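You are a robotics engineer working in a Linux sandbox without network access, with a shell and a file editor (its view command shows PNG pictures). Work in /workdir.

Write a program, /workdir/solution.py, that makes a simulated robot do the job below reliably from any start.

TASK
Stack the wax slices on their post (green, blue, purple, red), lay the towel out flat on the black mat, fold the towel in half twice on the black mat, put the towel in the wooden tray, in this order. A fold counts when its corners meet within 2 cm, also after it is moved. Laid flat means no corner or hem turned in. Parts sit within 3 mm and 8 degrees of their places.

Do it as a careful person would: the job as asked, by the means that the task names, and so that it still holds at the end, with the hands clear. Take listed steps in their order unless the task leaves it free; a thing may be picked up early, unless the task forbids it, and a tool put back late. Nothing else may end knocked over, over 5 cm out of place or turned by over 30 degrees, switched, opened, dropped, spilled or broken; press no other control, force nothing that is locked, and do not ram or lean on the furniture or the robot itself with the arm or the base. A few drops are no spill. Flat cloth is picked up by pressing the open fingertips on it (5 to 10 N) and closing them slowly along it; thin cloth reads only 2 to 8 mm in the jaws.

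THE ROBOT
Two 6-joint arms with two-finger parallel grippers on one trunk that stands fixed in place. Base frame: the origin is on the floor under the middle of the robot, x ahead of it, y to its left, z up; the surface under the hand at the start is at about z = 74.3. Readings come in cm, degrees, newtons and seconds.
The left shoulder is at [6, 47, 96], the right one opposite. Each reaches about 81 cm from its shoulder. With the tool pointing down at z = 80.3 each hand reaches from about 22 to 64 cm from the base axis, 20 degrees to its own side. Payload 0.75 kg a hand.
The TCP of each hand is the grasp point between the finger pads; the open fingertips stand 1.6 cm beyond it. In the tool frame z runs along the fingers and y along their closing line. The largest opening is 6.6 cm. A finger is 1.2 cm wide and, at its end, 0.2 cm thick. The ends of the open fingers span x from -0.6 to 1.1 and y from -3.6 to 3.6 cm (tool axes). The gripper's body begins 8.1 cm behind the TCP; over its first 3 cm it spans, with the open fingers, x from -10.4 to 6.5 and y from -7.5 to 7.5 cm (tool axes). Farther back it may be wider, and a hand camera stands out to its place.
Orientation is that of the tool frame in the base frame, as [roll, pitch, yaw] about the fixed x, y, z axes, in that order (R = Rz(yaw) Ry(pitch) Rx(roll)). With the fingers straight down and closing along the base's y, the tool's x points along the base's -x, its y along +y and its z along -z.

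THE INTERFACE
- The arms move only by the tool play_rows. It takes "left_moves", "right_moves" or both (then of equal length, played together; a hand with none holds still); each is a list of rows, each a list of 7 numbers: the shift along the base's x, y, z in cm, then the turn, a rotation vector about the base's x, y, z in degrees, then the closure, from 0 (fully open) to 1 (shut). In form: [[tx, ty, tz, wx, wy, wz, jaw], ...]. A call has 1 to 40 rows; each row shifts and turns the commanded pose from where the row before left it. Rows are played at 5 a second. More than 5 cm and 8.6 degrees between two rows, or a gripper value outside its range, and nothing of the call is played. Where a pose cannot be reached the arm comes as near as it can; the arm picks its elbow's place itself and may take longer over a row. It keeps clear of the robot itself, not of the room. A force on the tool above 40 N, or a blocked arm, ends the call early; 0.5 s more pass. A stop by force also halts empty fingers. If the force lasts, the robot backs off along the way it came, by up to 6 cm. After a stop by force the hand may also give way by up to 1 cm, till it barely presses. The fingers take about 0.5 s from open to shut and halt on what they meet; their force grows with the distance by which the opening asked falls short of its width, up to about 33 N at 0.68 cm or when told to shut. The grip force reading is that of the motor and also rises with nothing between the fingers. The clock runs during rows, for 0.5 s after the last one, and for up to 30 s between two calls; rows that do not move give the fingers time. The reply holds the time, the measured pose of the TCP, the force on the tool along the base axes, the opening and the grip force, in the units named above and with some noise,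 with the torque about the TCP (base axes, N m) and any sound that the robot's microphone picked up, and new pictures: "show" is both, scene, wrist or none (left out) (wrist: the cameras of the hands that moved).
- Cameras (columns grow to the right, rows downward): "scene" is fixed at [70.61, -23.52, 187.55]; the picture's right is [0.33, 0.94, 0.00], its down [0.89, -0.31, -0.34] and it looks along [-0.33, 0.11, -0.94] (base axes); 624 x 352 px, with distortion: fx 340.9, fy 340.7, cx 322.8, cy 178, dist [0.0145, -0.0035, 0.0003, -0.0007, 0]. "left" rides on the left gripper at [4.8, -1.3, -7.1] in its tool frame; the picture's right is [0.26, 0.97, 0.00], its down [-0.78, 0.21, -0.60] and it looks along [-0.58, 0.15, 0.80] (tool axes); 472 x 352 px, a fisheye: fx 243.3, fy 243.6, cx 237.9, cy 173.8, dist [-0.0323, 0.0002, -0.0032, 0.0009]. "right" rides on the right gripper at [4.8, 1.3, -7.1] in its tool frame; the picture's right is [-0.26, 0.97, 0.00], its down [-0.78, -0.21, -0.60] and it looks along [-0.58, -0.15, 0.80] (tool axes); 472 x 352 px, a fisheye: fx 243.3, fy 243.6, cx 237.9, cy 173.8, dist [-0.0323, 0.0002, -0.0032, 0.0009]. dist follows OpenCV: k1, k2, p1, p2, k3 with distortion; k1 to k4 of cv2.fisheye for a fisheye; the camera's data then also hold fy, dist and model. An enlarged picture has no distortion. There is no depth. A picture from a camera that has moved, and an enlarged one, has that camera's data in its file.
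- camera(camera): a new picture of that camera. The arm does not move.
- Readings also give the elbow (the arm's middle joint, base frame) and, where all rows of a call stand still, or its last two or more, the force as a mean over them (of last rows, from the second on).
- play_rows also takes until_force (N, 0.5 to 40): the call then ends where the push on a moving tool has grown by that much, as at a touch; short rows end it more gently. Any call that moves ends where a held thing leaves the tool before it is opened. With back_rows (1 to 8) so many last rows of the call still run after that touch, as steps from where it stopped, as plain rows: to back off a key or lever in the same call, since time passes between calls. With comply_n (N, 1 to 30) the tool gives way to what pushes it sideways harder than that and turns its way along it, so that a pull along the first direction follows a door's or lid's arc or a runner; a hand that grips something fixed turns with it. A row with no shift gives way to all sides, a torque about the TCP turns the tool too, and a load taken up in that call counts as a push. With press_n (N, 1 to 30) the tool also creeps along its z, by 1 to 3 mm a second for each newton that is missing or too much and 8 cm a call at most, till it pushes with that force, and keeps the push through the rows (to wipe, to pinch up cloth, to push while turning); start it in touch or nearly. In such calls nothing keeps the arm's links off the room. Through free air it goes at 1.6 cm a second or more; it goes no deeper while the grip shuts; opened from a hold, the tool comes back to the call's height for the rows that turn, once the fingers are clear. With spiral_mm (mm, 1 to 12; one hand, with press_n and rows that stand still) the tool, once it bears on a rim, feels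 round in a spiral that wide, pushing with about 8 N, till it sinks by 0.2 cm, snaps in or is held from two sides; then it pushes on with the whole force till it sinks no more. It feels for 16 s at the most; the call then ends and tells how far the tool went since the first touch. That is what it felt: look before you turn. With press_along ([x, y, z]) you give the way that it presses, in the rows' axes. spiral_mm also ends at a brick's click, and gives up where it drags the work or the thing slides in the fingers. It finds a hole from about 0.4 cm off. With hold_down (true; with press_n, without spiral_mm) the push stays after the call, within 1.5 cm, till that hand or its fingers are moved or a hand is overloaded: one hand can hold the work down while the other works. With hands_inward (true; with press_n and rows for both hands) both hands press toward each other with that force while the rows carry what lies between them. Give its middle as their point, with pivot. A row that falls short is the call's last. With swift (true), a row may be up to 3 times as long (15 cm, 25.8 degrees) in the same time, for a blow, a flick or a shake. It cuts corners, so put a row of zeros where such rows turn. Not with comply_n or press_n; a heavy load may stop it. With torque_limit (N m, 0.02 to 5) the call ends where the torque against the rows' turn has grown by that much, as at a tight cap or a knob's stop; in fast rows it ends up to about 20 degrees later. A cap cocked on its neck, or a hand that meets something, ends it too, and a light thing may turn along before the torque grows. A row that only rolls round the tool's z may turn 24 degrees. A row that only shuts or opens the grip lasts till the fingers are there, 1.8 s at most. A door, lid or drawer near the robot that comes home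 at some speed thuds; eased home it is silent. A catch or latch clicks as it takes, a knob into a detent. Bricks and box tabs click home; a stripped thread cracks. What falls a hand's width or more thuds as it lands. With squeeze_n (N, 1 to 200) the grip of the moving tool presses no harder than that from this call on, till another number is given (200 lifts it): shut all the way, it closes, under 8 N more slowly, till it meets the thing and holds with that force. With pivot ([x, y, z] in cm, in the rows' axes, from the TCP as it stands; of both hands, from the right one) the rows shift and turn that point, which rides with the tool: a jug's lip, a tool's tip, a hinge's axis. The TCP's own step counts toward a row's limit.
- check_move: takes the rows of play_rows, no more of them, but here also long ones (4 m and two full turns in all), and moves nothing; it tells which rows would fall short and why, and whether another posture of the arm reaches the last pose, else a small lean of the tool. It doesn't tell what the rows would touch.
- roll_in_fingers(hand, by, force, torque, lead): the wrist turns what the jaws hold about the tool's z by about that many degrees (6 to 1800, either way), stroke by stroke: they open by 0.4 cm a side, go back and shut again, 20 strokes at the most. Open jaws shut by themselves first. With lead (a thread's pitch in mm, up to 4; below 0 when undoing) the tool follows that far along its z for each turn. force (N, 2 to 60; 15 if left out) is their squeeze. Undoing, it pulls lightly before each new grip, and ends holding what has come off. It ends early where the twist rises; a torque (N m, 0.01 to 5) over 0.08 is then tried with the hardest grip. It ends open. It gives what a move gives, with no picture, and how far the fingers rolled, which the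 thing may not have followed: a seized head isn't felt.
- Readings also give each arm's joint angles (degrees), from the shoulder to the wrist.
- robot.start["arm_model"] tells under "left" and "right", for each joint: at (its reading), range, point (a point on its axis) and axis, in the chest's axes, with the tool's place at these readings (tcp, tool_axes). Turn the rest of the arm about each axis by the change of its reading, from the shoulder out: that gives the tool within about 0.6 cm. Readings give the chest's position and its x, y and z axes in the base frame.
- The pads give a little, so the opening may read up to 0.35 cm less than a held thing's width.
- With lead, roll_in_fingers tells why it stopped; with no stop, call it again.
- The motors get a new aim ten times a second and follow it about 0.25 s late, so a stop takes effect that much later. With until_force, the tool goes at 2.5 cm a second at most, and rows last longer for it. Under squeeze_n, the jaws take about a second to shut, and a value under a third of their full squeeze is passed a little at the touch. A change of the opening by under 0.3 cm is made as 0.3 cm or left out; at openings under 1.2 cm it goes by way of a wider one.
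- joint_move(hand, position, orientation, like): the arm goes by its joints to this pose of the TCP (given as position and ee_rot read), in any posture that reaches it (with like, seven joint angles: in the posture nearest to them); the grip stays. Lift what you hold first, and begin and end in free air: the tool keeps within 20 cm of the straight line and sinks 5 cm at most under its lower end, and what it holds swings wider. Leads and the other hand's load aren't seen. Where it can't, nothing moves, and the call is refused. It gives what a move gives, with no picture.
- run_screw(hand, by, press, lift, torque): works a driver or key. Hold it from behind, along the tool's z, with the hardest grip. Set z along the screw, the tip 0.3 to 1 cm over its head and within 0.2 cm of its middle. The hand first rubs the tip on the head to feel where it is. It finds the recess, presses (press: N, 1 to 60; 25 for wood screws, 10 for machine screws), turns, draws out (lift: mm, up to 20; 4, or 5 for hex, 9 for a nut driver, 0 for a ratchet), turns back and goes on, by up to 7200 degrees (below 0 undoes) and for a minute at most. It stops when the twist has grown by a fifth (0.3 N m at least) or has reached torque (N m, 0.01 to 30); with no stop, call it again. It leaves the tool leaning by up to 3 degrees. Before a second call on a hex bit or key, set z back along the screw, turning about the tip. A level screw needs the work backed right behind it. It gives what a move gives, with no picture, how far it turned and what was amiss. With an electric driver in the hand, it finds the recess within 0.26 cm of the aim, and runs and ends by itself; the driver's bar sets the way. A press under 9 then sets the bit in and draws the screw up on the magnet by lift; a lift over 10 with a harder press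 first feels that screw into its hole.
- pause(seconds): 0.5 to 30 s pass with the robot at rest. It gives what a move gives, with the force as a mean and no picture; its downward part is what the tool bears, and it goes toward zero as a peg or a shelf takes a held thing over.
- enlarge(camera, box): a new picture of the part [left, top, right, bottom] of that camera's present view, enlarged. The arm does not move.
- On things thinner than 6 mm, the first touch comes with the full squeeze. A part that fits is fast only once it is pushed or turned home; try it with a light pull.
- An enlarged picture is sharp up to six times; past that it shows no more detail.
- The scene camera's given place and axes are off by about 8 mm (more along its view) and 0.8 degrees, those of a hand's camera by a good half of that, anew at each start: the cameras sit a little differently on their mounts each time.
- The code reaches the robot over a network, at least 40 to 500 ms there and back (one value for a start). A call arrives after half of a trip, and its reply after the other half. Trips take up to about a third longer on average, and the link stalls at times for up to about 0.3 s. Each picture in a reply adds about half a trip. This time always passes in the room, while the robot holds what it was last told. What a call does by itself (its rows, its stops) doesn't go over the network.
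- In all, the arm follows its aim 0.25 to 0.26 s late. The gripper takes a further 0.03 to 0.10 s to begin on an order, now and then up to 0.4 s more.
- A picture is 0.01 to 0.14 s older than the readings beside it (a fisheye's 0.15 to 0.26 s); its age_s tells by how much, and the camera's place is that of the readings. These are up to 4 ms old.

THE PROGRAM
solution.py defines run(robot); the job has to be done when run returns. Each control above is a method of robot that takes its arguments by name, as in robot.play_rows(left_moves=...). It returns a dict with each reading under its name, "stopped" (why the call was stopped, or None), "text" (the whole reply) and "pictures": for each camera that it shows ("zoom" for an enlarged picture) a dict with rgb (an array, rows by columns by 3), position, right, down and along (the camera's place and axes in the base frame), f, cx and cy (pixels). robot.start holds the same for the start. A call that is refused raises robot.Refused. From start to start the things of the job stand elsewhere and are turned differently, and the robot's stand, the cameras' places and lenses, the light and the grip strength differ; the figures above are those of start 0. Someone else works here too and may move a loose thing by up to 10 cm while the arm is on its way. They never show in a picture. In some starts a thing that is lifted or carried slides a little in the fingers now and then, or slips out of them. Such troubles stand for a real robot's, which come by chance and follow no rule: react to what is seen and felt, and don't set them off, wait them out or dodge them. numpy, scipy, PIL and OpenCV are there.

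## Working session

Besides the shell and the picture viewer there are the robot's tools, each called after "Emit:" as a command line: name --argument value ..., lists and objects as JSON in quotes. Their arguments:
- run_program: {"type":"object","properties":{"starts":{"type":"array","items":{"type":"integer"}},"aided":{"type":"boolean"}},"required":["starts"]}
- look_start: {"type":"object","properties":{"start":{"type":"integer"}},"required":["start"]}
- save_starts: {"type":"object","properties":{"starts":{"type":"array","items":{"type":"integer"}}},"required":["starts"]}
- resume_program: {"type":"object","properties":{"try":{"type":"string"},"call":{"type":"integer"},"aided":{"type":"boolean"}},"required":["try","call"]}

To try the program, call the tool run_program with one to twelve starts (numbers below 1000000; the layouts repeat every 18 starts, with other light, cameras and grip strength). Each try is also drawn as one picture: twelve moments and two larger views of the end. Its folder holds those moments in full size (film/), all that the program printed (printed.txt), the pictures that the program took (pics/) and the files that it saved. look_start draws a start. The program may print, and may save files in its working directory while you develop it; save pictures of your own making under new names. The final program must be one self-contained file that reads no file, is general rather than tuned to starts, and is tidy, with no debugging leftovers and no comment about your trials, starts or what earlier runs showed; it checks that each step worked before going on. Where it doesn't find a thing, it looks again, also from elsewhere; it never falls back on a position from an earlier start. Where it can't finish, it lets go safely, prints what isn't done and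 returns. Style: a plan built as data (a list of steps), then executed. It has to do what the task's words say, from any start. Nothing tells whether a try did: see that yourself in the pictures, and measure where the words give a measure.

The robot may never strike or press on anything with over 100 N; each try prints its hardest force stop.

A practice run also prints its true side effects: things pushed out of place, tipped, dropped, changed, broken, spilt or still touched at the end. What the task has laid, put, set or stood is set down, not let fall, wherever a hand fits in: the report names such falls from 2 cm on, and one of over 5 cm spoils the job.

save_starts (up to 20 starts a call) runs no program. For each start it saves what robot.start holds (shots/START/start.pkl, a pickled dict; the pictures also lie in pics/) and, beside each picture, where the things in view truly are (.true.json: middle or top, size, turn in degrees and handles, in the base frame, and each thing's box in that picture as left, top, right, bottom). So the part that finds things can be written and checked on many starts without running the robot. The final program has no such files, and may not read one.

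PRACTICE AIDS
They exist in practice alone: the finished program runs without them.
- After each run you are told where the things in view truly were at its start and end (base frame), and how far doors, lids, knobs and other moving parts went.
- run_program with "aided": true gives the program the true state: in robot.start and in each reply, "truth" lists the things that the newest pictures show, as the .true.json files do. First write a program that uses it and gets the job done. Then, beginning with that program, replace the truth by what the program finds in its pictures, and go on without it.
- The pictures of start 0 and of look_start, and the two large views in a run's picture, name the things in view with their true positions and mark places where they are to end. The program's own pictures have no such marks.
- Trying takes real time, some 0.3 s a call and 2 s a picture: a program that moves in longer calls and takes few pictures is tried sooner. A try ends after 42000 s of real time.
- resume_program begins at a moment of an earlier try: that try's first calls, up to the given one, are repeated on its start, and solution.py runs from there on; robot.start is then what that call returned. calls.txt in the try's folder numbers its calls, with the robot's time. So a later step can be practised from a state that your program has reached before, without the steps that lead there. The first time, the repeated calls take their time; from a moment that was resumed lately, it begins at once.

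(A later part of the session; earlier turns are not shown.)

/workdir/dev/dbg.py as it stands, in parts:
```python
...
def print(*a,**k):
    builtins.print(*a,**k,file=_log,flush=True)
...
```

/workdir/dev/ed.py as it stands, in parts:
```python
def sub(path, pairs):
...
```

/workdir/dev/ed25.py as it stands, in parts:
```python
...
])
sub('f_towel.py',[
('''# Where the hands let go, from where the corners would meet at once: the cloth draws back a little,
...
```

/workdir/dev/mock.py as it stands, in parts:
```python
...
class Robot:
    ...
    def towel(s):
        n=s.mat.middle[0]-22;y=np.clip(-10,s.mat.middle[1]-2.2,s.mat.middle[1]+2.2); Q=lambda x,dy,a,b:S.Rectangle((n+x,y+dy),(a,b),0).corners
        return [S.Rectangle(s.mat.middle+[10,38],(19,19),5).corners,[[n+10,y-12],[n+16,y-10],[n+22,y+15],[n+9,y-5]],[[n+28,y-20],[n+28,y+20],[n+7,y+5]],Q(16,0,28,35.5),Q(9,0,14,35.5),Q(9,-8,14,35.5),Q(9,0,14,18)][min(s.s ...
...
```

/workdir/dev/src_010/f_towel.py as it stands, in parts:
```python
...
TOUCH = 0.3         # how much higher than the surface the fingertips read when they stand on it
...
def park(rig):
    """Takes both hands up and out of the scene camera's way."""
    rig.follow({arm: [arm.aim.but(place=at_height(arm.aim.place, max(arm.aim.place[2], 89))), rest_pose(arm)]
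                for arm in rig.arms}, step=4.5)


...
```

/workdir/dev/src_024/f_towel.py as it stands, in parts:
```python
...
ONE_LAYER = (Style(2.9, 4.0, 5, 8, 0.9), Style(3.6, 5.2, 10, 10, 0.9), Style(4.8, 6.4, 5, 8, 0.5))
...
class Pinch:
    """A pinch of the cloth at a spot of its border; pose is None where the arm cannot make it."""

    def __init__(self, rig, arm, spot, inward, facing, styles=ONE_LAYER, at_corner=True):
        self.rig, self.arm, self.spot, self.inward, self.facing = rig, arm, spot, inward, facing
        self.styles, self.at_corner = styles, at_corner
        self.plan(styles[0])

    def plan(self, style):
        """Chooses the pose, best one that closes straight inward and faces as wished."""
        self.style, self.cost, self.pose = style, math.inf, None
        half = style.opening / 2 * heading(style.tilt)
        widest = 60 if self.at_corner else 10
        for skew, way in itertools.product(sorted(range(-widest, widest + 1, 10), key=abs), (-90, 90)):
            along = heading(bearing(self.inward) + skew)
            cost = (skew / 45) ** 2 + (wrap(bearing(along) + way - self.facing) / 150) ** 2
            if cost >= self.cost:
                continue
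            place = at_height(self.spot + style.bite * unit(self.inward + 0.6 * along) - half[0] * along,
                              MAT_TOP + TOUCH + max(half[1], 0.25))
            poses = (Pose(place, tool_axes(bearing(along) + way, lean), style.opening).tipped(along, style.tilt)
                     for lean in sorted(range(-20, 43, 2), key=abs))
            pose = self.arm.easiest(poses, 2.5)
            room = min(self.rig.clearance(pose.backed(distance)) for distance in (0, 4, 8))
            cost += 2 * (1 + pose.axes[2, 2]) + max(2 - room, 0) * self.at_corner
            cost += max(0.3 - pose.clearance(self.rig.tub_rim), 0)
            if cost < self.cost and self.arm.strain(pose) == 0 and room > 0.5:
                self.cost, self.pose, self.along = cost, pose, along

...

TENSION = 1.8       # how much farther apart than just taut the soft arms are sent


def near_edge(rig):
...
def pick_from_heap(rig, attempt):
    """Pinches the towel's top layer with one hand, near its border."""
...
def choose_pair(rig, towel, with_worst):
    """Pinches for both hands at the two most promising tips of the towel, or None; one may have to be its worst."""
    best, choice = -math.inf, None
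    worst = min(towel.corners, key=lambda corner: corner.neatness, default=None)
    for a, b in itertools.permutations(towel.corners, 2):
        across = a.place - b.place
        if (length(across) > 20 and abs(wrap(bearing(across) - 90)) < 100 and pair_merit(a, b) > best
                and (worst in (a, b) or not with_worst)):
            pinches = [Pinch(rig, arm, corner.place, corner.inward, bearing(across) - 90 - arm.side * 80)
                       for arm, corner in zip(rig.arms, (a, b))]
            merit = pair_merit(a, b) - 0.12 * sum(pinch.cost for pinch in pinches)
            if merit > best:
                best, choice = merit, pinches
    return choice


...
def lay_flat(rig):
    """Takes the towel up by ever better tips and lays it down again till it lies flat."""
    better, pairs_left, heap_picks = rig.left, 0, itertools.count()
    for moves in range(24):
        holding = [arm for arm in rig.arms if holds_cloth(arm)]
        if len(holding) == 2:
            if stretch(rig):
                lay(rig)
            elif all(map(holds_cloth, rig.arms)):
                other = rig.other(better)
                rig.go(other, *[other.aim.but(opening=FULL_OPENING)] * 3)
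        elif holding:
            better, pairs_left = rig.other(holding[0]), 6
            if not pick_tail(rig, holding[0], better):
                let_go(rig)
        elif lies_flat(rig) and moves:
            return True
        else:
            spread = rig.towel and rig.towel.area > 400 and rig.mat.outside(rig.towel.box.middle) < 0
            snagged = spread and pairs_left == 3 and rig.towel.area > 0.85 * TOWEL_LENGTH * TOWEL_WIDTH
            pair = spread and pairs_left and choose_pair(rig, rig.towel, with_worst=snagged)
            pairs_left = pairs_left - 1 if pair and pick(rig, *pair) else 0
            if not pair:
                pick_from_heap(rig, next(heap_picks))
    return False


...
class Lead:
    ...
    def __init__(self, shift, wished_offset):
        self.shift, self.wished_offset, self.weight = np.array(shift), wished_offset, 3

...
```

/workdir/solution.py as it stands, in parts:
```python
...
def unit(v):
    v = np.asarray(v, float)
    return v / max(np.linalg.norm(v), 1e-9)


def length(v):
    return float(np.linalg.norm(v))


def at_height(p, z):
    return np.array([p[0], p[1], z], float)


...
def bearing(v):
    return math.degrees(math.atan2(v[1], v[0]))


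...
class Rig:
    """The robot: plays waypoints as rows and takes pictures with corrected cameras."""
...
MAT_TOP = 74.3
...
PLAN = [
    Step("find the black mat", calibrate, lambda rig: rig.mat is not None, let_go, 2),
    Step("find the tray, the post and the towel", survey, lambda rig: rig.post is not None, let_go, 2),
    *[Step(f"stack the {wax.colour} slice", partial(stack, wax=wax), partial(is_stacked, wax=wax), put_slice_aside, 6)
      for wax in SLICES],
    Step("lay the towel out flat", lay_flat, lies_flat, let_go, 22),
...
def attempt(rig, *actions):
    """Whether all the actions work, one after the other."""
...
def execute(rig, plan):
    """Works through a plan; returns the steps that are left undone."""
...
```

```bash
cd /workdir/dev; python3 - <<'E'
from ed import sub
sub('f_towel.py',[
("""    def __init__(self, rig, arm, spot, inward, facing, styles=ONE_LAYER, at_corner=True):
        self.rig, self.arm, self.spot, self.inward, self.facing = rig, arm, spot, inward, facing
        self.styles, self.at_corner = styles, at_corner
""","""    def __init__(self, rig, arm, spot, inward, facing, styles=ONE_LAYER, at_corner=True, deeper=0.0):
        self.rig, self.arm, self.spot, self.inward, self.facing = rig, arm, spot, inward, facing
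        self.styles, self.at_corner, self.deeper = styles, at_corner, deeper
"""),
("""            place = at_height(self.spot + style.bite * unit(self.inward + 0.6 * along) - half[0] * along,
                              MAT_TOP + TOUCH + max(half[1], 0.25))
""","""            inner = self.spot + self.deeper * self.inward + style.bite * unit(self.inward + 0.6 * along)
            place = at_height(inner - half[0] * along, MAT_TOP + TOUCH + max(half[1], 0.25))
"""),
('''    """Pinches for both hands at the two most promising tips of the towel, or None; one may have to be its worst."""
''','''    """Pinches for both hands at the two most promising tips of the towel, or None; one may have to be its worst.

    A narrow tip is a doubled corner. It is pinched farther in, so that its two hems are not squeezed into a knot.
    """
'''),
("""            pinches = [Pinch(rig, arm, corner.place, corner.inward, bearing(across) - 90 - arm.side * 80)
                       for arm, corner in zip(rig.arms, (a, b))]
""","""            pinches = [Pinch(rig, arm, corner.place, corner.inward, bearing(across) - 90 - arm.side * 80,
                             deeper=DOUBLED_TIP * (corner.angle < 65)) for arm, corner in zip(rig.arms, (a, b))]
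"""),
("""TENSION = 1.8       # how much farther apart than just taut the soft arms are sent
""","""TENSION = 1.8       # how much farther apart than just taut the soft arms are sent
DOUBLED_TIP = 3.5   # how much of a doubled corner stays outside the jaws
"""),
("""                pick_from_heap(rig, next(heap_picks))
    return False
""","""                pick_from_heap(rig, next(heap_picks))
    return not any(map(holds_cloth, rig.arms))
"""),
])
E
cat > x2.py <<'E'

def run(robot):
    global DOUBLED_TIP, choose_pair, lay
    np.set_printoptions(precision=2, suppress=True, linewidth=200)
    rig = Rig(robot)
    execute(rig, PLAN[:2])
    cp, ly = choose_pair, lay
    count = [0]
    def choose_pair(rig, towel, with_worst):
        c = cp(rig, towel, with_worst)
        if c: print("PAIR", [(p.spot.round(1).tolist(), p.deeper, round(min(towel.corners, key=lambda k: length(k.place - p.spot)).angle)) for p in c])
        return c
    def lay(rig):
        count[0] += 1; print("LAY"); ly(rig)
    for cycle in range(20):
        t0 = rig.reply["time_s"]
        if t0 > 640: break
        DOUBLED_TIP = 0.001 if cycle == 2 else 3.5
        count[0] = 0
        ok = attempt(rig, lay_flat)
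        print("CYCLE", cycle, DOUBLED_TIP, ok, "lays", count[0], "time", round(rig.reply["time_s"] - t0))
        if not ok or rig.reply["time_s"] > 600: break
        if not attempt(rig, first_fold): attempt(rig, let_go)
    park(rig)
E
cd /workdir; cat src/*.py dev/x2.py > solution.py; python3 -m py_compile solution.py; cd dev; timeout 250 python3 -W ignore mock.py 1 2>&1 | tail -5
```

```text
PULL 28.656394571266798 32.4813602245944
TAUT 32.4813602245944
LAY
CYCLE 2 0.001 True lays 8 time 438
1 done 22 1042.6
```

Emit:
run_program --starts '[108,109,110,111,112,113,114,115,116,117,118,119]' --aided true

```text
start 108: the program ran to its end; ended at 630 s after 283 calls; force stops 1, the hardest at 42 N; side effects: tw towel is still touched; picture: runs/037_start108/film.png
truly, at the start (base frame, cm): stepped ring post middle [26.9, 22.3, 78.7], turned 158.0 degrees; wax ring slice middle [36.7, 22.1, 74.6], turned -35.0 degrees; wax ring slice middle [36.1, 32.0, 74.6], turned -65.0 degrees; wax ring slice middle [40.1, 39.3, 74.6], turned 171.0 degrees; wax ring slice middle [27.9, 38.3, 74.6], turned -97.0 degrees; towel middle [58.0, 34.2, 76.0], its own corners [[52.6, 45.3, 78.3], [48.8, 29.0, 79.6], [64.9, 23.2, 78.2], [69.0, 41.7, 74.7]], 38% lying open; black mat top [48.5, -5.0, 74.3], turned -90.0 degrees; wooden tray top [48.5, -45.9, 74.5], turned -98.0 degrees; washing tub middle [58.2, 34.2, 76.5], turned -101.0 degrees
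truly, at the end (base frame, cm): stepped ring post middle [26.9, 22.3, 78.7], turned 158.0 degrees; wax ring slice middle [36.7, 22.1, 74.6], turned -35.0 degrees; wax ring slice middle [36.1, 32.0, 74.6], turned -65.0 degrees; wax ring slice middle [40.1, 39.3, 74.6], turned 171.0 degrees; wax ring slice middle [27.9, 38.3, 74.6], turned -97.0 degrees; towel middle [39.3, -27.0, 81.0], its own corners [[31.6, -28.2, 75.0], [32.6, -22.5, 91.6], [40.3, -34.2, 78.8], [48.6, -28.0, 74.5]], 18% lying open; black mat top [48.5, -5.0, 74.3], turned -90.0 degrees; wooden tray top [48.5, -45.9, 74.5], turned -98.0 degrees; wooden tray middle [48.5, -45.9, 75.2], turned -98.0 degrees; washing tub middle [58.2, 34.2, 76.5], turned -101.0 degrees
, (61.2, -23.4, False), (64.7, 14.7, False), (59.1, 14.0, False)]
PAIR [([64.7, 14.7], 3.5, 32), ([61.2, -23.4], 3.5, 50)]
CORRECT left [64.72 14.74] [65.19 13.44]
CORRECT right [ 61.19 -23.44] [ 60.87 -24.43]
HOLD 0 left [-5.28 -3.07] [-0.81 -0.59] 0.6
HOLD 0 right [-4.13  5.11] [-0.63  0.78] 0.36
PULL 29.556067151266856 40.15103591499315
TAUT 40.15103591499315
LAY
FLAT? [41.69 21.27] 89 501 [(40.3, -12.1, True), (55.4, -25.9, np.False_), (57.7, 15.9, False), (37.0, 2.1, True)]
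PAIR [([37.0, 2.1], 0.0, 81), ([55.4, -25.9], 3.5, 57)]
CORRECT left [37.01  2.13] [37.02  2.05]
CORRECT right [ 55.44 -25.86] [ 54.8  -26.27]
HOLD 0 left [ 2.59 -0.84] [ 0.96 -0.3 ] 0.24
HOLD 0 right [-0.37  6.49] [0.11 0.99] 0.5
PULL 25.211127752152837 32.60254226504744
TAUT 32.60254226504744
LAY
FLAT? [32.87 28.72] -82 773 [(35.6, -19.8, False), (57.4, -24.2, False), (62.5, -21.1, True), (59.1, 8.9, True), (30.9, 5.4, True)]
PAIR [([59.1, 8.9], 0.0, 75), ([30.9, 5.4], 0.0, 82)]
CORRECT left [59.1  8.9] [59.09  8.39]
CORRECT right [30.93  5.39] [31.41  5.35]
HOLD 0 left [-1.64 -2.78] [-0.29 -0.96] 0.24
HOLD 0 right [ 1.88 -1.73] [ 0.77 -0.64] 0.22
PULL 23.500731095337244 26.240187164571246
TAUT 26.240187164571246
CORRECT left [35.3 17. ] [35.83 17.35]
HOLD 0 left [-1.35 -2.57] [-0.43 -0.9 ] 0.24
PULL 38.122687272325784 41.6648687860618
TAUT 41.6648687860618
LAY
FLAT? [39.76 23.59] 89 522 [(34.1, -11.8, True), (57.6, -24.8, False), (57.9, 13.6, np.False_), (33.8, 0.2, True)]
PAIR [([57.9, 13.6], 3.5, 56), ([34.1, -11.8], 0.0, 85)]
CORRECT left [57.86 13.57] [58.53 12.93]
CORRECT right [ 34.14 -11.75] [ 34.44 -11.49]
HOLD 0 left [-4.97 -3.72] [-0.81 -0.58] 0.48
HOLD 0 right [2.45 0.25] [1.   0.04] 0.22
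PULL 25.84935047378787 33.179634870989375
TAUT 33.179634870989375
LAY
FLAT? [31.84 25.38] 70 362 [(33.8, -12.8, False), (57.3, -21.9, False), (57.8, -12.2, False), (56.2, 11.9, np.False_)]
FLAT? [31.82 25.  ] 70 361 [(34.1, -13.1, False), (57.3, -21.9, False), (56.3, 11.9, np.False_)]
FLAT? [31.82 25.05] 70 364 [(57.5, -21.9, False), (56.8, 11.9, np.False_), (34.2, -13.0, False)]
CORRECT left [43.94 -0.49] None
HOLD 0 left [ 2.69 -1.76] [ 0.86 -0.5 ] 0.4
PULL 21.15793775541138 32.8857176605617
TAUT 32.8857176605617
LAY
FLAT? [29.01 17.67] 82 359 [(44.1, -19.2, np.False_), (54.4, -24.5, False), (58.3, -23.5, False), (62.4, -1.0, False), (62.6, 3.6, True), (43.3, -6.9, True)]
CORRECT left [39.74  9.86] None
HOLD 0 left [ 0.54 -2.67] [ 0.19 -0.98] 0.18
CYCLE 1 3.5 False lays 7 time 457

start 109: the program ran to its end; ended at 608 s after 286 calls; force stops 0; side effects: none; picture: runs/037_start109/film.png
truly, at the start (base frame, cm): stepped ring post middle [40.6, 28.2, 78.7], turned 93.0 degrees; wax ring slice middle [38.7, 52.4, 74.6], turned 159.0 degrees; wax ring slice middle [34.0, 38.8, 74.6], turned -140.0 degrees; wax ring slice middle [35.9, 46.5, 74.6], turned 55.0 degrees; wax ring slice middle [42.6, 42.0, 74.6], turned 164.0 degrees; towel middle [65.2, 38.6, 76.0], its own corners [[54.7, 45.0, 78.3], [60.4, 29.2, 79.6], [77.0, 33.1, 78.2], [70.4, 50.8, 74.7]], 38% lying open; black mat top [53.5, 0.0, 74.3], turned -90.0 degrees; wooden tray top [47.7, -40.9, 74.5], turned -100.0 degrees; washing tub middle [65.4, 38.7, 76.5], turned -68.0 degrees
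truly, at the end (base frame, cm): stepped ring post middle [40.6, 28.2, 78.7], turned 93.0 degrees; wax ring slice middle [38.7, 52.4, 74.6], turned 159.0 degrees; wax ring slice middle [34.0, 38.8, 74.6], turned -140.0 degrees; wax ring slice middle [35.9, 46.5, 74.6], turned 55.0 degrees; wax ring slice middle [42.6, 42.0, 74.6], turned 164.0 degrees; towel middle [48.0, -2.3, 74.6], its own corners [[33.7, 16.8, 74.6], [61.2, 15.6, 75.2], [61.8, -19.9, 74.9], [34.0, -19.4, 74.6]], 100% lying open; black mat top [53.5, 0.0, 74.3], turned -90.0 degrees; wooden tray top [47.7, -40.9, 74.5], turned -100.0 degrees; wooden tray middle [47.7, -40.9, 75.2], turned -100.0 degrees; red tape gun middle [49.9, 83.5, 76.9], turned 10.0 degrees
 [ 36.6  -20.76]
LEANS left [22. 16.  0. 21.]
LEANS right [22. 16.  0. 21.]
FLAT? [37.63 14.27] -85 488 [(36.6, -21.4, True), (50.1, -21.4, True), (47.5, 14.3, True), (34.1, 14.4, True)]
CORRECT left [42.43 10.99] [42.4 11.5]
HOLD 0 left [-0.59 -2.96] [-0.15 -0.99] 0.24
PULL 30.503667329566973 40.837506184890735
TAUT 40.837506184890735
LAY
FLAT? [39.53 22.35] -89 515 [(43.0, -13.5, True), (58.4, -23.7, True), (61.5, 15.9, False), (39.2, 0.3, True)]
PAIR [([61.5, 15.9], 3.5, 42), ([43.0, -13.5], 0.0, 88)]
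CORRECT left [61.45 15.94] None
CORRECT right [ 43.04 -13.52] [ 43.27 -13.18]
HOLD 0 left [-4.4  -4.52] [-0.71 -0.71] 0.38
HOLD 0 right [2.6 0.9] [0.96 0.28] 0.24
PULL 25.86877297731076 33.94263081105357
TAUT 33.94263081105357
LAY
FLAT? [33.92 18.86] 79 358 [(42.6, -15.2, False), (60.7, -17.9, np.False_), (61.0, -10.2, False), (64.4, 7.2, False), (62.9, 14.8, np.False_), (60.1, 15.4, True), (49.5, -1.4, False)]
CORRECT left [49.46 10.09] [49.42  9.94]
HOLD 0 left [-0.52 -2.78] [-0.22 -0.98] 0.24
PULL 27.464372721732484 39.125144750546944
TAUT 39.125144750546944
LAY
FLAT? [39.36 24.75] -88 651 [(50.7, -23.5, True), (60.8, -23.5, True), (63.0, 15.9, False), (38.7, 5.4, True)]
PAIR [([38.7, 5.4], 0.0, 86), ([50.7, -23.5], 0.0, 89)]
CORRECT left [38.68  5.35] [38.73  5.17]
CORRECT right [ 50.67 -23.54] [ 50.61 -23.08]
HOLD 0 left [ 2.95 -1.69] [ 0.9  -0.44] 0.24
HOLD 0 right [0.79 2.61] [0.17 0.99] 0.36
PULL 26.028560275120412 29.15960445593635
PULL 26.028560275120412 28.9183140785225
TAUT 28.9183140785225
LAY
FLAT? [34.65 28.2 ] -90 870 [(34.9, -19.5, True), (62.3, -16.9, True), (62.5, 12.0, True), (34.6, 14.7, True)]
PAIR [([34.6, 14.7], 0.0, 75), ([34.9, -19.5], 0.0, 69)]
CORRECT left [34.64 14.72] [34.42 14.86]
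CORRECT right [ 34.85 -19.46] [ 35.58 -20.12]
HOLD 0 left [ 1.61 -1.92] [ 0.76 -0.65] 0.24
HOLD 0 right [1.75 1.93] [0.65 0.76] 0.24
PULL 30.773121990206356 36.440712099041164
TAUT 36.440712099041164
LAY
FLAT? [37.31 29.27] 88 968 [(33.6, -20.3, True), (62.2, -19.3, True), (63.3, 15.0, False), (36.3, 16.1, True)]
PAIR [([36.3, 16.1], 0.0, 87), ([33.6, -20.3], 0.0, 88)]
CORRECT left [36.34 16.08] [36.38 15.77]
CORRECT right [ 33.56 -20.34] [ 33.67 -19.54]
HOLD 0 left [ 1.54 -2.35] [ 0.58 -0.82] 0.29
HOLD 0 right [1.99 1.83] [0.72 0.69] 0.24
PULL 31.050210494225936 33.88713361583295
TAUT 33.88713361583295
LAY
FLAT? [37.59 28.5 ] -89 991 [(33.8, -19.8, True), (62.0, -20.8, True), (61.7, 15.1, True), (33.6, 16.6, True)]
CYCLE 1 3.5 True lays 6 time 264

start 110: the program ran to its end; ended at 748 s after 318 calls; force stops 0; side effects: none; picture: runs/037_start110/film.png
truly, at the start (base frame, cm): stepped ring post middle [38.9, 26.3, 78.7], turned 0.0 degrees; wax ring slice middle [45.3, 42.4, 74.6], turned 171.0 degrees; wax ring slice middle [39.1, 48.8, 74.6], turned 129.0 degrees; wax ring slice middle [30.4, 25.7, 74.6], turned -126.0 degrees; wax ring slice middle [39.8, 34.8, 74.6], turned 164.0 degrees; towel middle [62.5, 30.8, 76.0], its own corners [[55.5, 40.9, 78.3], [54.2, 24.2, 79.6], [70.9, 20.9, 78.2], [72.3, 39.8, 74.7]], 38% lying open; black mat top [53.5, -5.0, 74.3], turned -90.0 degrees; wooden tray top [50.4, -45.8, 74.5], turned -95.0 degrees; washing tub middle [62.7, 30.8, 76.5], turned -93.0 degrees
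truly, at the end (base frame, cm): stepped ring post middle [38.9, 26.3, 78.7], turned 0.0 degrees; wax ring slice middle [45.3, 42.4, 74.6], turned 171.0 degrees; wax ring slice middle [39.1, 48.8, 74.6], turned 129.0 degrees; wax ring slice middle [30.4, 25.7, 74.6], turned -126.0 degrees; wax ring slice middle [39.8, 34.8, 74.6], turned 164.0 degrees; towel middle [48.5, -6.6, 74.6], its own corners [[34.9, 12.5, 74.6], [62.2, 10.3, 75.2], [61.9, -24.6, 74.8], [34.3, -23.3, 74.7]], 100% lying open; black mat top [53.5, -5.0, 74.3], turned -90.0 degrees; wooden tray top [50.4, -45.8, 74.5], turned -95.0 degrees; wooden tray middle [50.4, -45.8, 75.2], turned -95.0 degrees; red tape gun middle [49.9, 78.5, 76.9], turned 10.0 degrees
0.26
HOLD 0 right [2.75 0.58] [0.97 0.24] 0.26
PULL 30.260861248249206 33.26507723072759
TAUT 33.26507723072759
LAY
FLAT? [34.86 27.9 ] 90 859 [(34.4, -24.7, True), (62.4, -23.1, True), (62.4, 9.6, False), (37.7, 9.3, np.False_)]
PAIR [([37.7, 9.3], 0.0, 76), ([34.4, -24.7], 0.0, 87)]
CORRECT left [37.74  9.27] [37.81  9.72]
CORRECT right [ 34.41 -24.72] [ 34.21 -24.44]
HOLD 0 left [ 1.27 -2.97] [ 0.51 -0.86] 0.22
HOLD 0 right [2.11 1.91] [0.72 0.69] 0.26
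PULL 30.062520222429658 33.65642173417798
TAUT 33.65642173417798
LAY
FLAT? [36.68 29.02] 90 982 [(34.8, -24.9, True), (62.6, -25.5, True), (63.0, 10.7, True), (35.1, 10.6, True)]
CYCLE 2 0.001 True lays 3 time 167
CORRECT left [63.01 10.7 ] [63.31 10.07]
CORRECT right [ 62.59 -25.53] [ 62.38 -25.64]
HOLD 0 left [-1.4  -3.07] [-0.14 -0.99] 0.26
HOLD 0 right [-1.85  2.11] [-0.68  0.73] 0.26
LEANS left [32. 16.  0. 21.]
LEANS right [12. 16.  0. 21.]
TARGET [35.11 10.65] [35.92 10.62]
TARGET [ 34.8  -24.88] [ 34.9  -24.51]
LEANS left [32. 16.  0. 21.]
LEANS right [12. 16.  0. 21.]
FLAT? [36.66 14.89] 89 497 [(34.9, -25.0, True), (48.6, -26.3, True), (49.1, 10.1, True), (35.3, 10.2, True)]
FLAT? [36.51 14.85] 89 495 [(35.0, -25.0, True), (48.2, -26.3, True), (49.1, 10.1, True), (35.3, 10.2, True)]
FLAT? [36.62 14.83] 88 496 [(35.4, -24.8, True), (48.2, -26.4, True), (49.0, 10.1, True), (35.3, 10.2, True)]
CORRECT left [47.88  9.46] [48.08  9.35]
HOLD 0 left [ 2.36 -1.31] [ 0.77 -0.64] 0.26
PULL 30.406724751261002 41.776662623765276
TAUT 41.776662623765276
LAY
FLAT? [42.55 21.38] -88 525 [(60.9, -30.6, True), (61.1, 12.3, False), (41.9, -3.8, True), (41.3, -17.2, True)]
PAIR [([41.9, -3.8], 0.0, 80), ([60.9, -30.6], 0.0, 83)]
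CORRECT left [41.93 -3.82] [41.75 -4.07]
CORRECT right [ 60.91 -30.58] [ 61.02 -30.65]
HOLD 0 left [ 3.05 -0.41] [ 1.   -0.04] 0.22
HOLD 0 right [-0.81  2.77] [-0.29  0.96] 0.35
PULL 27.184495957873622 33.48684022847949
TAUT 33.48684022847949
LAY
FLAT? [37.22 28.9 ] -85 953 [(37.5, -27.4, True), (65.4, -23.5, True), (61.2, 11.6, True), (35.5, 8.7, True)]
PAIR [([35.5, 8.7], 0.0, 87), ([37.5, -27.4], 0.0, 91)]
CORRECT left [35.55  8.7 ] [35.61  8.59]
CORRECT right [ 37.49 -27.4 ] [ 37.1  -27.11]
HOLD 0 left [ 2.09 -2.  ] [ 0.78 -0.63] 0.26
HOLD 0 right [1.86 2.39] [0.62 0.79] 0.26
PULL 30.891984742949933 33.712057333993386
TAUT 33.712057333993386
LAY
FLAT? [37.35 28.08] 89 974 [(34.4, -24.0, True), (62.3, -25.5, True), (62.5, 9.7, True), (34.9, 12.2, True)]
CYCLE 3 3.5 True lays 3 time 198

start 111: the program ran to its end; ended at 705 s after 342 calls; force stops 0; side effects: none; picture: runs/037_start111/film.png
truly, at the start (base frame, cm): stepped ring post middle [32.0, 20.3, 78.7], turned -123.0 degrees; wax ring slice middle [38.8, 35.0, 74.6], turned -143.0 degrees; wax ring slice middle [27.4, 40.7, 74.6], turned -116.0 degrees; wax ring slice middle [30.6, 34.8, 74.6], turned -62.0 degrees; wax ring slice middle [34.6, 29.0, 74.6], turned 113.0 degrees; towel middle [55.2, 28.1, 76.0], its own corners [[49.0, 38.7, 78.3], [46.4, 22.2, 79.6], [62.8, 17.6, 78.2], [65.6, 36.4, 74.7]], 38% lying open; black mat top [48.5, -10.0, 74.3], turned -90.0 degrees; wooden tray top [40.7, -48.4, 74.5], turned -76.0 degrees; washing tub middle [55.4, 28.1, 76.5], turned -97.0 degrees; red tape gun middle [44.9, 73.5, 76.9], turned 10.0 degrees
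truly, at the end (base frame, cm): stepped ring post middle [32.0, 20.3, 78.7], turned -123.0 degrees; wax ring slice middle [38.8, 35.0, 74.6], turned -143.0 degrees; wax ring slice middle [27.4, 40.7, 74.6], turned -116.0 degrees; wax ring slice middle [30.6, 34.8, 74.6], turned -62.0 degrees; wax ring slice middle [34.6, 29.0, 74.6], turned 113.0 degrees; towel middle [43.7, -10.3, 74.6], its own corners [[29.1, 7.7, 74.8], [56.6, 8.1, 75.6], [57.8, -27.4, 74.6], [29.8, -27.6, 74.6]], 100% lying open; black mat top [48.5, -10.0, 74.3], turned -90.0 degrees; wooden tray top [40.7, -48.4, 74.5], turned -76.0 degrees; wooden tray middle [40.7, -48.4, 75.2], turned -76.0 degrees; red tape gun middle [44.9, 73.5, 76.9], turned 10.0 degrees
81 -0.59] 0.22
HOLD 0 right [1.7  2.49] [0.59 0.81] 0.27
PULL 31.447644708978373 32.53205807260807
TAUT 32.53205807260807
LAY
FLAT? [37.76 29.03] -90 987 [(29.2, -28.6, True), (57.0, -25.7, True), (56.5, 8.8, True), (29.1, 7.4, True)]
CYCLE 2 0.001 True lays 3 time 142
CORRECT left [56.5   8.85] [57.26  8.25]
CORRECT right [ 57.02 -25.74] [ 56.7  -26.84]
HOLD 0 left [-1.47 -2.52] [-0.62 -0.78] 0.16
HOLD 0 right [-2.49  1.45] [-0.84  0.54] 0.27
LEANS left [18.  8.  0. 21.]
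LEANS right [ 0.  8.  0. 14.]
TARGET [29.09  7.38] [28.75  7.12]
TARGET [ 29.24 -28.64] [ 29.64 -28.41]
LEANS left [18. 16.  0. 21.]
LEANS right [ 0.  8.  0. 14.]
FLAT? [37.12 14.93] 90 504 [(30.0, -28.2, True), (43.0, -29.1, True), (42.7, 7.3, True), (29.4, 8.4, True)]
CORRECT left [33.72  6.72] [33.68  6.91]
HOLD 0 left [ 1.63 -2.31] [ 0.56 -0.83] 0.27
PULL 32.30900813488481 40.48643755422875
TAUT 40.48643755422875
LAY
FLAT? [39.07 21.43] -88 415 [(59.9, -28.1, True), (58.1, 8.8, False), (44.5, -2.2, False), (38.1, -16.7, True)]
PAIR [([58.1, 8.8], 3.5, 15), ([38.1, -16.7], 0.0, 88)]
CORRECT left [58.08  8.81] [60.06  7.52]
CORRECT right [ 38.05 -16.68] [ 37.55 -16.75]
HOLD 0 left [-2.76 -5.58] [-0.53 -0.85] 0.57
HOLD 0 right [ 2.51 -0.08] [1.   0.05] 0.24
PULL 24.908273590758863 26.40486283558754
TAUT 26.40486283558754
CORRECT right [ 39.69 -21.  ] [ 40.03 -21.45]
HOLD 0 right [-0.72  2.69] [-0.26  0.96] 0.24
PULL 32.99188739495192 41.219545960730926
TAUT 41.219545960730926
LAY
FLAT? [41.73 23.35] -88 537 [(37.1, -12.7, True), (57.8, -27.8, False), (55.8, 14.0, True), (33.3, -3.2, True)]
PAIR [([33.3, -3.2], 0.0, 81), ([57.8, -27.8], 3.5, 49)]
CORRECT left [33.3  -3.24] [33.3  -3.53]
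CORRECT right [ 57.82 -27.77] [ 57.88 -28.5 ]
HOLD 0 left [ 2.7  -0.31] [ 1.   -0.09] 0.24
HOLD 0 right [-3.9   5.04] [-0.73  0.68] 0.78
PULL 26.66769170684397 29.23256056786178
PULL 26.66769170684397 29.24662102094778
TAUT 29.24662102094778
LAY
FLAT? [33.45 28.45] -82 679 [(48.3, -28.7, True), (58.3, -29.1, False), (62.1, -21.3, False), (58.2, 3.1, True), (30.4, 0.3, True)]
PAIR [([30.4, 0.3], 0.0, 82), ([48.3, -28.7], 0.0, 96)]
CORRECT left [30.43  0.27] [29.9   0.53]
CORRECT right [ 48.26 -28.75] [ 47.57 -28.64]
HOLD 0 left [ 2.09 -1.31] [ 0.89 -0.46] 0.27
HOLD 0 right [0.13 2.96] [0.03 1.  ] 0.27
PULL 29.006633774261974 33.0168663721951
TAUT 33.0168663721951
LAY
FLAT? [36.81 28.96] -89 998 [(29.8, -27.8, True), (58.0, -27.2, True), (56.5, 8.3, True), (29.0, 8.1, True)]
CYCLE 3 3.5 True lays 4 time 196

start 112: the program ran to its end; ended at 944 s after 388 calls; force stops 0; side effects: none; picture: runs/037_start112/film.png
truly, at the start (base frame, cm): stepped ring post middle [40.0, 40.5, 78.7], turned -20.0 degrees; wax ring slice middle [43.8, 26.2, 74.6], turned 173.0 degrees; wax ring slice middle [38.8, 31.0, 74.6], turned 81.0 degrees; wax ring slice middle [45.0, 51.4, 74.6], turned 156.0 degrees; wax ring slice middle [36.3, 51.6, 74.6], turned -17.0 degrees; towel middle [61.9, 37.9, 76.0], its own corners [[57.5, 49.3, 78.3], [52.3, 33.4, 79.6], [67.8, 26.3, 78.2], [73.5, 44.3, 74.7]], 38% lying open; black mat top [53.5, 0.0, 74.3], turned -90.0 degrees; wooden tray top [46.9, -40.7, 74.5], turned -82.0 degrees
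truly, at the end (base frame, cm): stepped ring post middle [40.0, 40.5, 78.7], turned -20.0 degrees; wax ring slice middle [43.8, 26.2, 74.6], turned 173.0 degrees; wax ring slice middle [38.8, 31.0, 74.6], turned 81.0 degrees; wax ring slice middle [45.0, 51.4, 74.6], turned 156.0 degrees; wax ring slice middle [36.3, 51.6, 74.6], turned -17.0 degrees; towel middle [48.3, -1.1, 74.6], its own corners [[62.4, -18.4, 74.8], [34.8, -19.3, 74.6], [35.0, 16.3, 74.6], [61.8, 16.2, 75.9]], 100% lying open; black mat top [53.5, 0.0, 74.3], turned -90.0 degrees; wooden tray top [46.9, -40.7, 74.5], turned -82.0 degrees; wooden tray middle [46.9, -40.7, 75.2], turned -82.0 degrees; red tape gun middle [49.9, 83.5, 76.9], turned 10.0 degrees
 90 519 [(43.6, -13.1, True), (58.5, -24.6, False), (61.2, -25.1, True), (61.9, 17.2, np.False_), (43.1, 3.3, True)]
PAIR [([61.9, 17.2], 3.5, 56), ([43.6, -13.1], 0.0, 92)]
CORRECT left [61.93 17.15] [61.39 17.3 ]
CORRECT right [ 43.58 -13.13] [ 43.64 -12.85]
HOLD 0 left [-0.99 -6.77] [ 0. -1.] 0.5
HOLD 0 right [2.35 0.77] [0.96 0.29] 0.25
PULL 27.403366810832377 31.406238062755552
PULL 27.403366810832377 31.237627902180385
TAUT 31.237627902180385
LAY
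FLAT? [36.32 28.44] 81 710 [(35.0, -11.8, True), (63.0, -17.9, True), (64.7, 17.6, True), (61.1, 18.4, True)]
PAIR [([35.0, -11.8], 0.0, 87), ([63.0, -17.9], 0.0, 88)]
CORRECT left [ 35.  -11.8] [ 35.22 -12.57]
CORRECT right [ 63.   -17.93] [ 62.84 -17.72]
HOLD 0 left [2.33 1.06] [0.89 0.45] 0.22
HOLD 0 right [-1.09  2.58] [-0.1  1. ] 0.28
PULL 23.590716274610074 25.878965667020804
TAUT 25.878965667020804
CORRECT right [ 37.91 -16.34] [ 37.66 -14.37]
HOLD 0 right [2.56 1.74] [0.73 0.68] 0.25
PULL 34.146708765768466 41.532932016174236
TAUT 41.532932016174236
LAY
FLAT? [38.97 23.93] -84 498 [(64.4, -22.9, np.False_), (61.7, 15.7, False), (52.9, 12.1, False), (40.7, 0.9, True), (39.9, -9.6, True)]
PAIR [([40.7, 0.9], 0.0, 93), ([64.4, -22.9], 3.5, 64)]
CORRECT left [40.74  0.9 ] [40.79  0.57]
CORRECT right [ 64.43 -22.88] [ 65.48 -22.78]
HOLD 0 left [ 3.04 -0.21] [ 1.   -0.07] 0.28
HOLD 0 right [-3.28  5.49] [-0.66  0.75] 0.56
PULL 25.070580630481643 30.21513082393201
PULL 25.070580630481643 30.15832456699803
TAUT 30.15832456699803
LAY
FLAT? [33.24 26.41] 86 424 [(57.6, -19.6, True), (62.1, -20.0, True), (64.6, 1.9, False), (64.9, 12.7, True), (38.3, 5.3, np.False_)]
PAIR [([64.9, 12.7], 0.0, 76), ([62.1, -20.0], 0.0, 92)]
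CORRECT left [64.88 12.74] [65.45 12.09]
CORRECT right [ 62.07 -19.99] [ 61.76 -20.1 ]
HOLD 0 left [-1.83 -2.14] [-0.66 -0.75] 0.25
HOLD 0 right [-1.72  2.98] [-0.58  0.82] 0.22
PULL 27.18932158025094 33.971527230694456
TAUT 33.971527230694456
LAY
FLAT? [36.48 28.  ] -72 807 [(47.6, -24.8, True), (59.2, -19.6, False), (61.4, 18.7, True), (36.5, 9.8, True)]
PAIR [([36.5, 9.8], 0.0, 88), ([47.6, -24.8], 0.0, 81)]
CORRECT left [36.55  9.85] [36.52  9.62]
CORRECT right [ 47.57 -24.84] [ 47.44 -24.75]
HOLD 0 left [ 2.34 -1.42] [ 0.88 -0.47] 0.28
HOLD 0 right [0.59 2.61] [0.31 0.95] 0.22
PULL 31.153918980244967 33.784321408594515
TAUT 33.784321408594515
LAY
FLAT? [36.22 28.89] 90 968 [(35.3, -19.3, True), (63.4, -18.6, True), (62.6, 16.3, True), (35.7, 16.8, True)]
CYCLE 3 3.5 True lays 6 time 323

start 113: the program ran to its end; ended at 767 s after 364 calls; force stops 0; side effects: none; picture: runs/037_start113/film.png
truly, at the start (base frame, cm): stepped ring post middle [41.0, 26.3, 78.7], turned -98.0 degrees; wax ring slice middle [41.2, 39.4, 74.6], turned 124.0 degrees; wax ring slice middle [35.3, 46.8, 74.6], turned -45.0 degrees; wax ring slice middle [32.5, 24.0, 74.6], turned -74.0 degrees; wax ring slice middle [34.5, 34.7, 74.6], turned -5.0 degrees; towel middle [61.3, 33.6, 76.0], its own corners [[53.0, 42.6, 78.3], [54.1, 25.9, 79.6], [71.1, 25.0, 78.2], [69.7, 43.9, 74.7]], 38% lying open; black mat top [53.5, -5.0, 74.3], turned -90.0 degrees; wooden tray top [45.5, -45.2, 74.5], turned -105.0 degrees; washing tub middle [61.5, 33.6, 76.5], turned -84.0 degrees
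truly, at the end (base frame, cm): stepped ring post middle [41.0, 26.3, 78.7], turned -98.0 degrees; wax ring slice middle [41.2, 39.4, 74.6], turned 124.0 degrees; wax ring slice middle [35.3, 46.8, 74.6], turned -45.0 degrees; wax ring slice middle [32.5, 24.0, 74.6], turned -74.0 degrees; wax ring slice middle [34.5, 34.7, 74.6], turned -5.0 degrees; towel middle [48.1, -6.9, 74.6], its own corners [[33.7, -25.5, 74.6], [61.6, -25.1, 74.6], [62.2, 10.7, 74.8], [34.3, 10.4, 74.6]], 100% lying open; black mat top [53.5, -5.0, 74.3], turned -90.0 degrees; wooden tray top [45.5, -45.2, 74.5], turned -105.0 degrees; wooden tray middle [45.5, -45.2, 75.2], turned -105.0 degrees; red tape gun middle [49.9, 78.5, 76.9], turned 10.0 degrees
 29.02] 89 988 [(34.2, -25.1, True), (62.4, -24.5, True), (62.7, 10.7, True), (35.5, 11.4, True)]
CYCLE 2 0.001 True lays 4 time 196
CORRECT left [62.66 10.68] [62.69 10.78]
CORRECT right [ 62.45 -24.47] [ 61.9  -24.27]
HOLD 0 left [-1.6  -2.14] [-0.64 -0.77] 0.2
HOLD 0 right [-2.21  1.89] [-0.78  0.62] 0.28
LEANS left [32. 24.  0. 21.]
LEANS right [16.  8.  0. 21.]
TARGET [35.51 11.43] None
TARGET [ 34.17 -25.12] None
LEANS left [32. 24.  0. 21.]
LEANS right [16.  8.  0. 21.]
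FLAT? [36.01 25.68] 84 621 [(34.7, -23.8, False), (35.3, -25.0, True), (48.1, -26.1, True), (61.2, -0.2, True), (36.2, 11.2, True)]
CORRECT left [54.15 -1.19] [54.82 -1.29]
HOLD 0 left [-0.04 -3.26] [-0.3  -0.95] 0.24
PULL 20.278236203809684 35.179973717432794
TAUT 35.179973717432794
LAY
FLAT? [37.32 28.26] 44 597 [(52.6, -31.1, True), (61.4, 13.5, False), (43.3, -5.7, False), (40.0, -6.7, True)]
PAIR [([40.0, -6.7], 0.0, 78), ([52.6, -31.1], 0.0, 91)]
CORRECT left [40.04 -6.71] [39.56 -7.23]
CORRECT right [ 52.56 -31.14] [ 52.48 -31.37]
HOLD 0 left [ 2.79 -1.27] [ 0.98 -0.21] 0.24
HOLD 0 right [0.71 2.86] [0.22 0.98] 0.26
PULL 22.13226665389423 26.093986180377325
TAUT 26.093986180377325
CORRECT right [ 48.98 -25.1 ] [ 49.1  -25.01]
HOLD 0 right [0.3  2.85] [0.08 1.  ] 0.3
PULL 38.44871657097245 41.95537827834474
TAUT 41.95537827834474
LAY
FLAT? [39.58 23.75] -89 493 [(37.5, -13.0, True), (61.9, -25.8, np.False_), (61.0, 12.5, False), (39.9, -1.1, True)]
PAIR [([61.0, 12.5], 3.5, 44), ([37.5, -13.0], 0.0, 80)]
CORRECT left [61.03 12.51] [61.62 12.62]
CORRECT right [ 37.53 -12.99] [ 37.61 -12.84]
HOLD 0 left [-4.   -4.93] [-0.64 -0.77] 0.62
HOLD 0 right [2.76 0.85] [1.  0.1] 0.24
PULL 26.16077507254514 27.802404031199114
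PULL 26.16077507254514 27.53479795802144
TAUT 27.53479795802144
CORRECT left [48.1  15.84] [48.62 15.87]
HOLD 0 left [-1.3  -2.39] [-0.43 -0.9 ] 0.36
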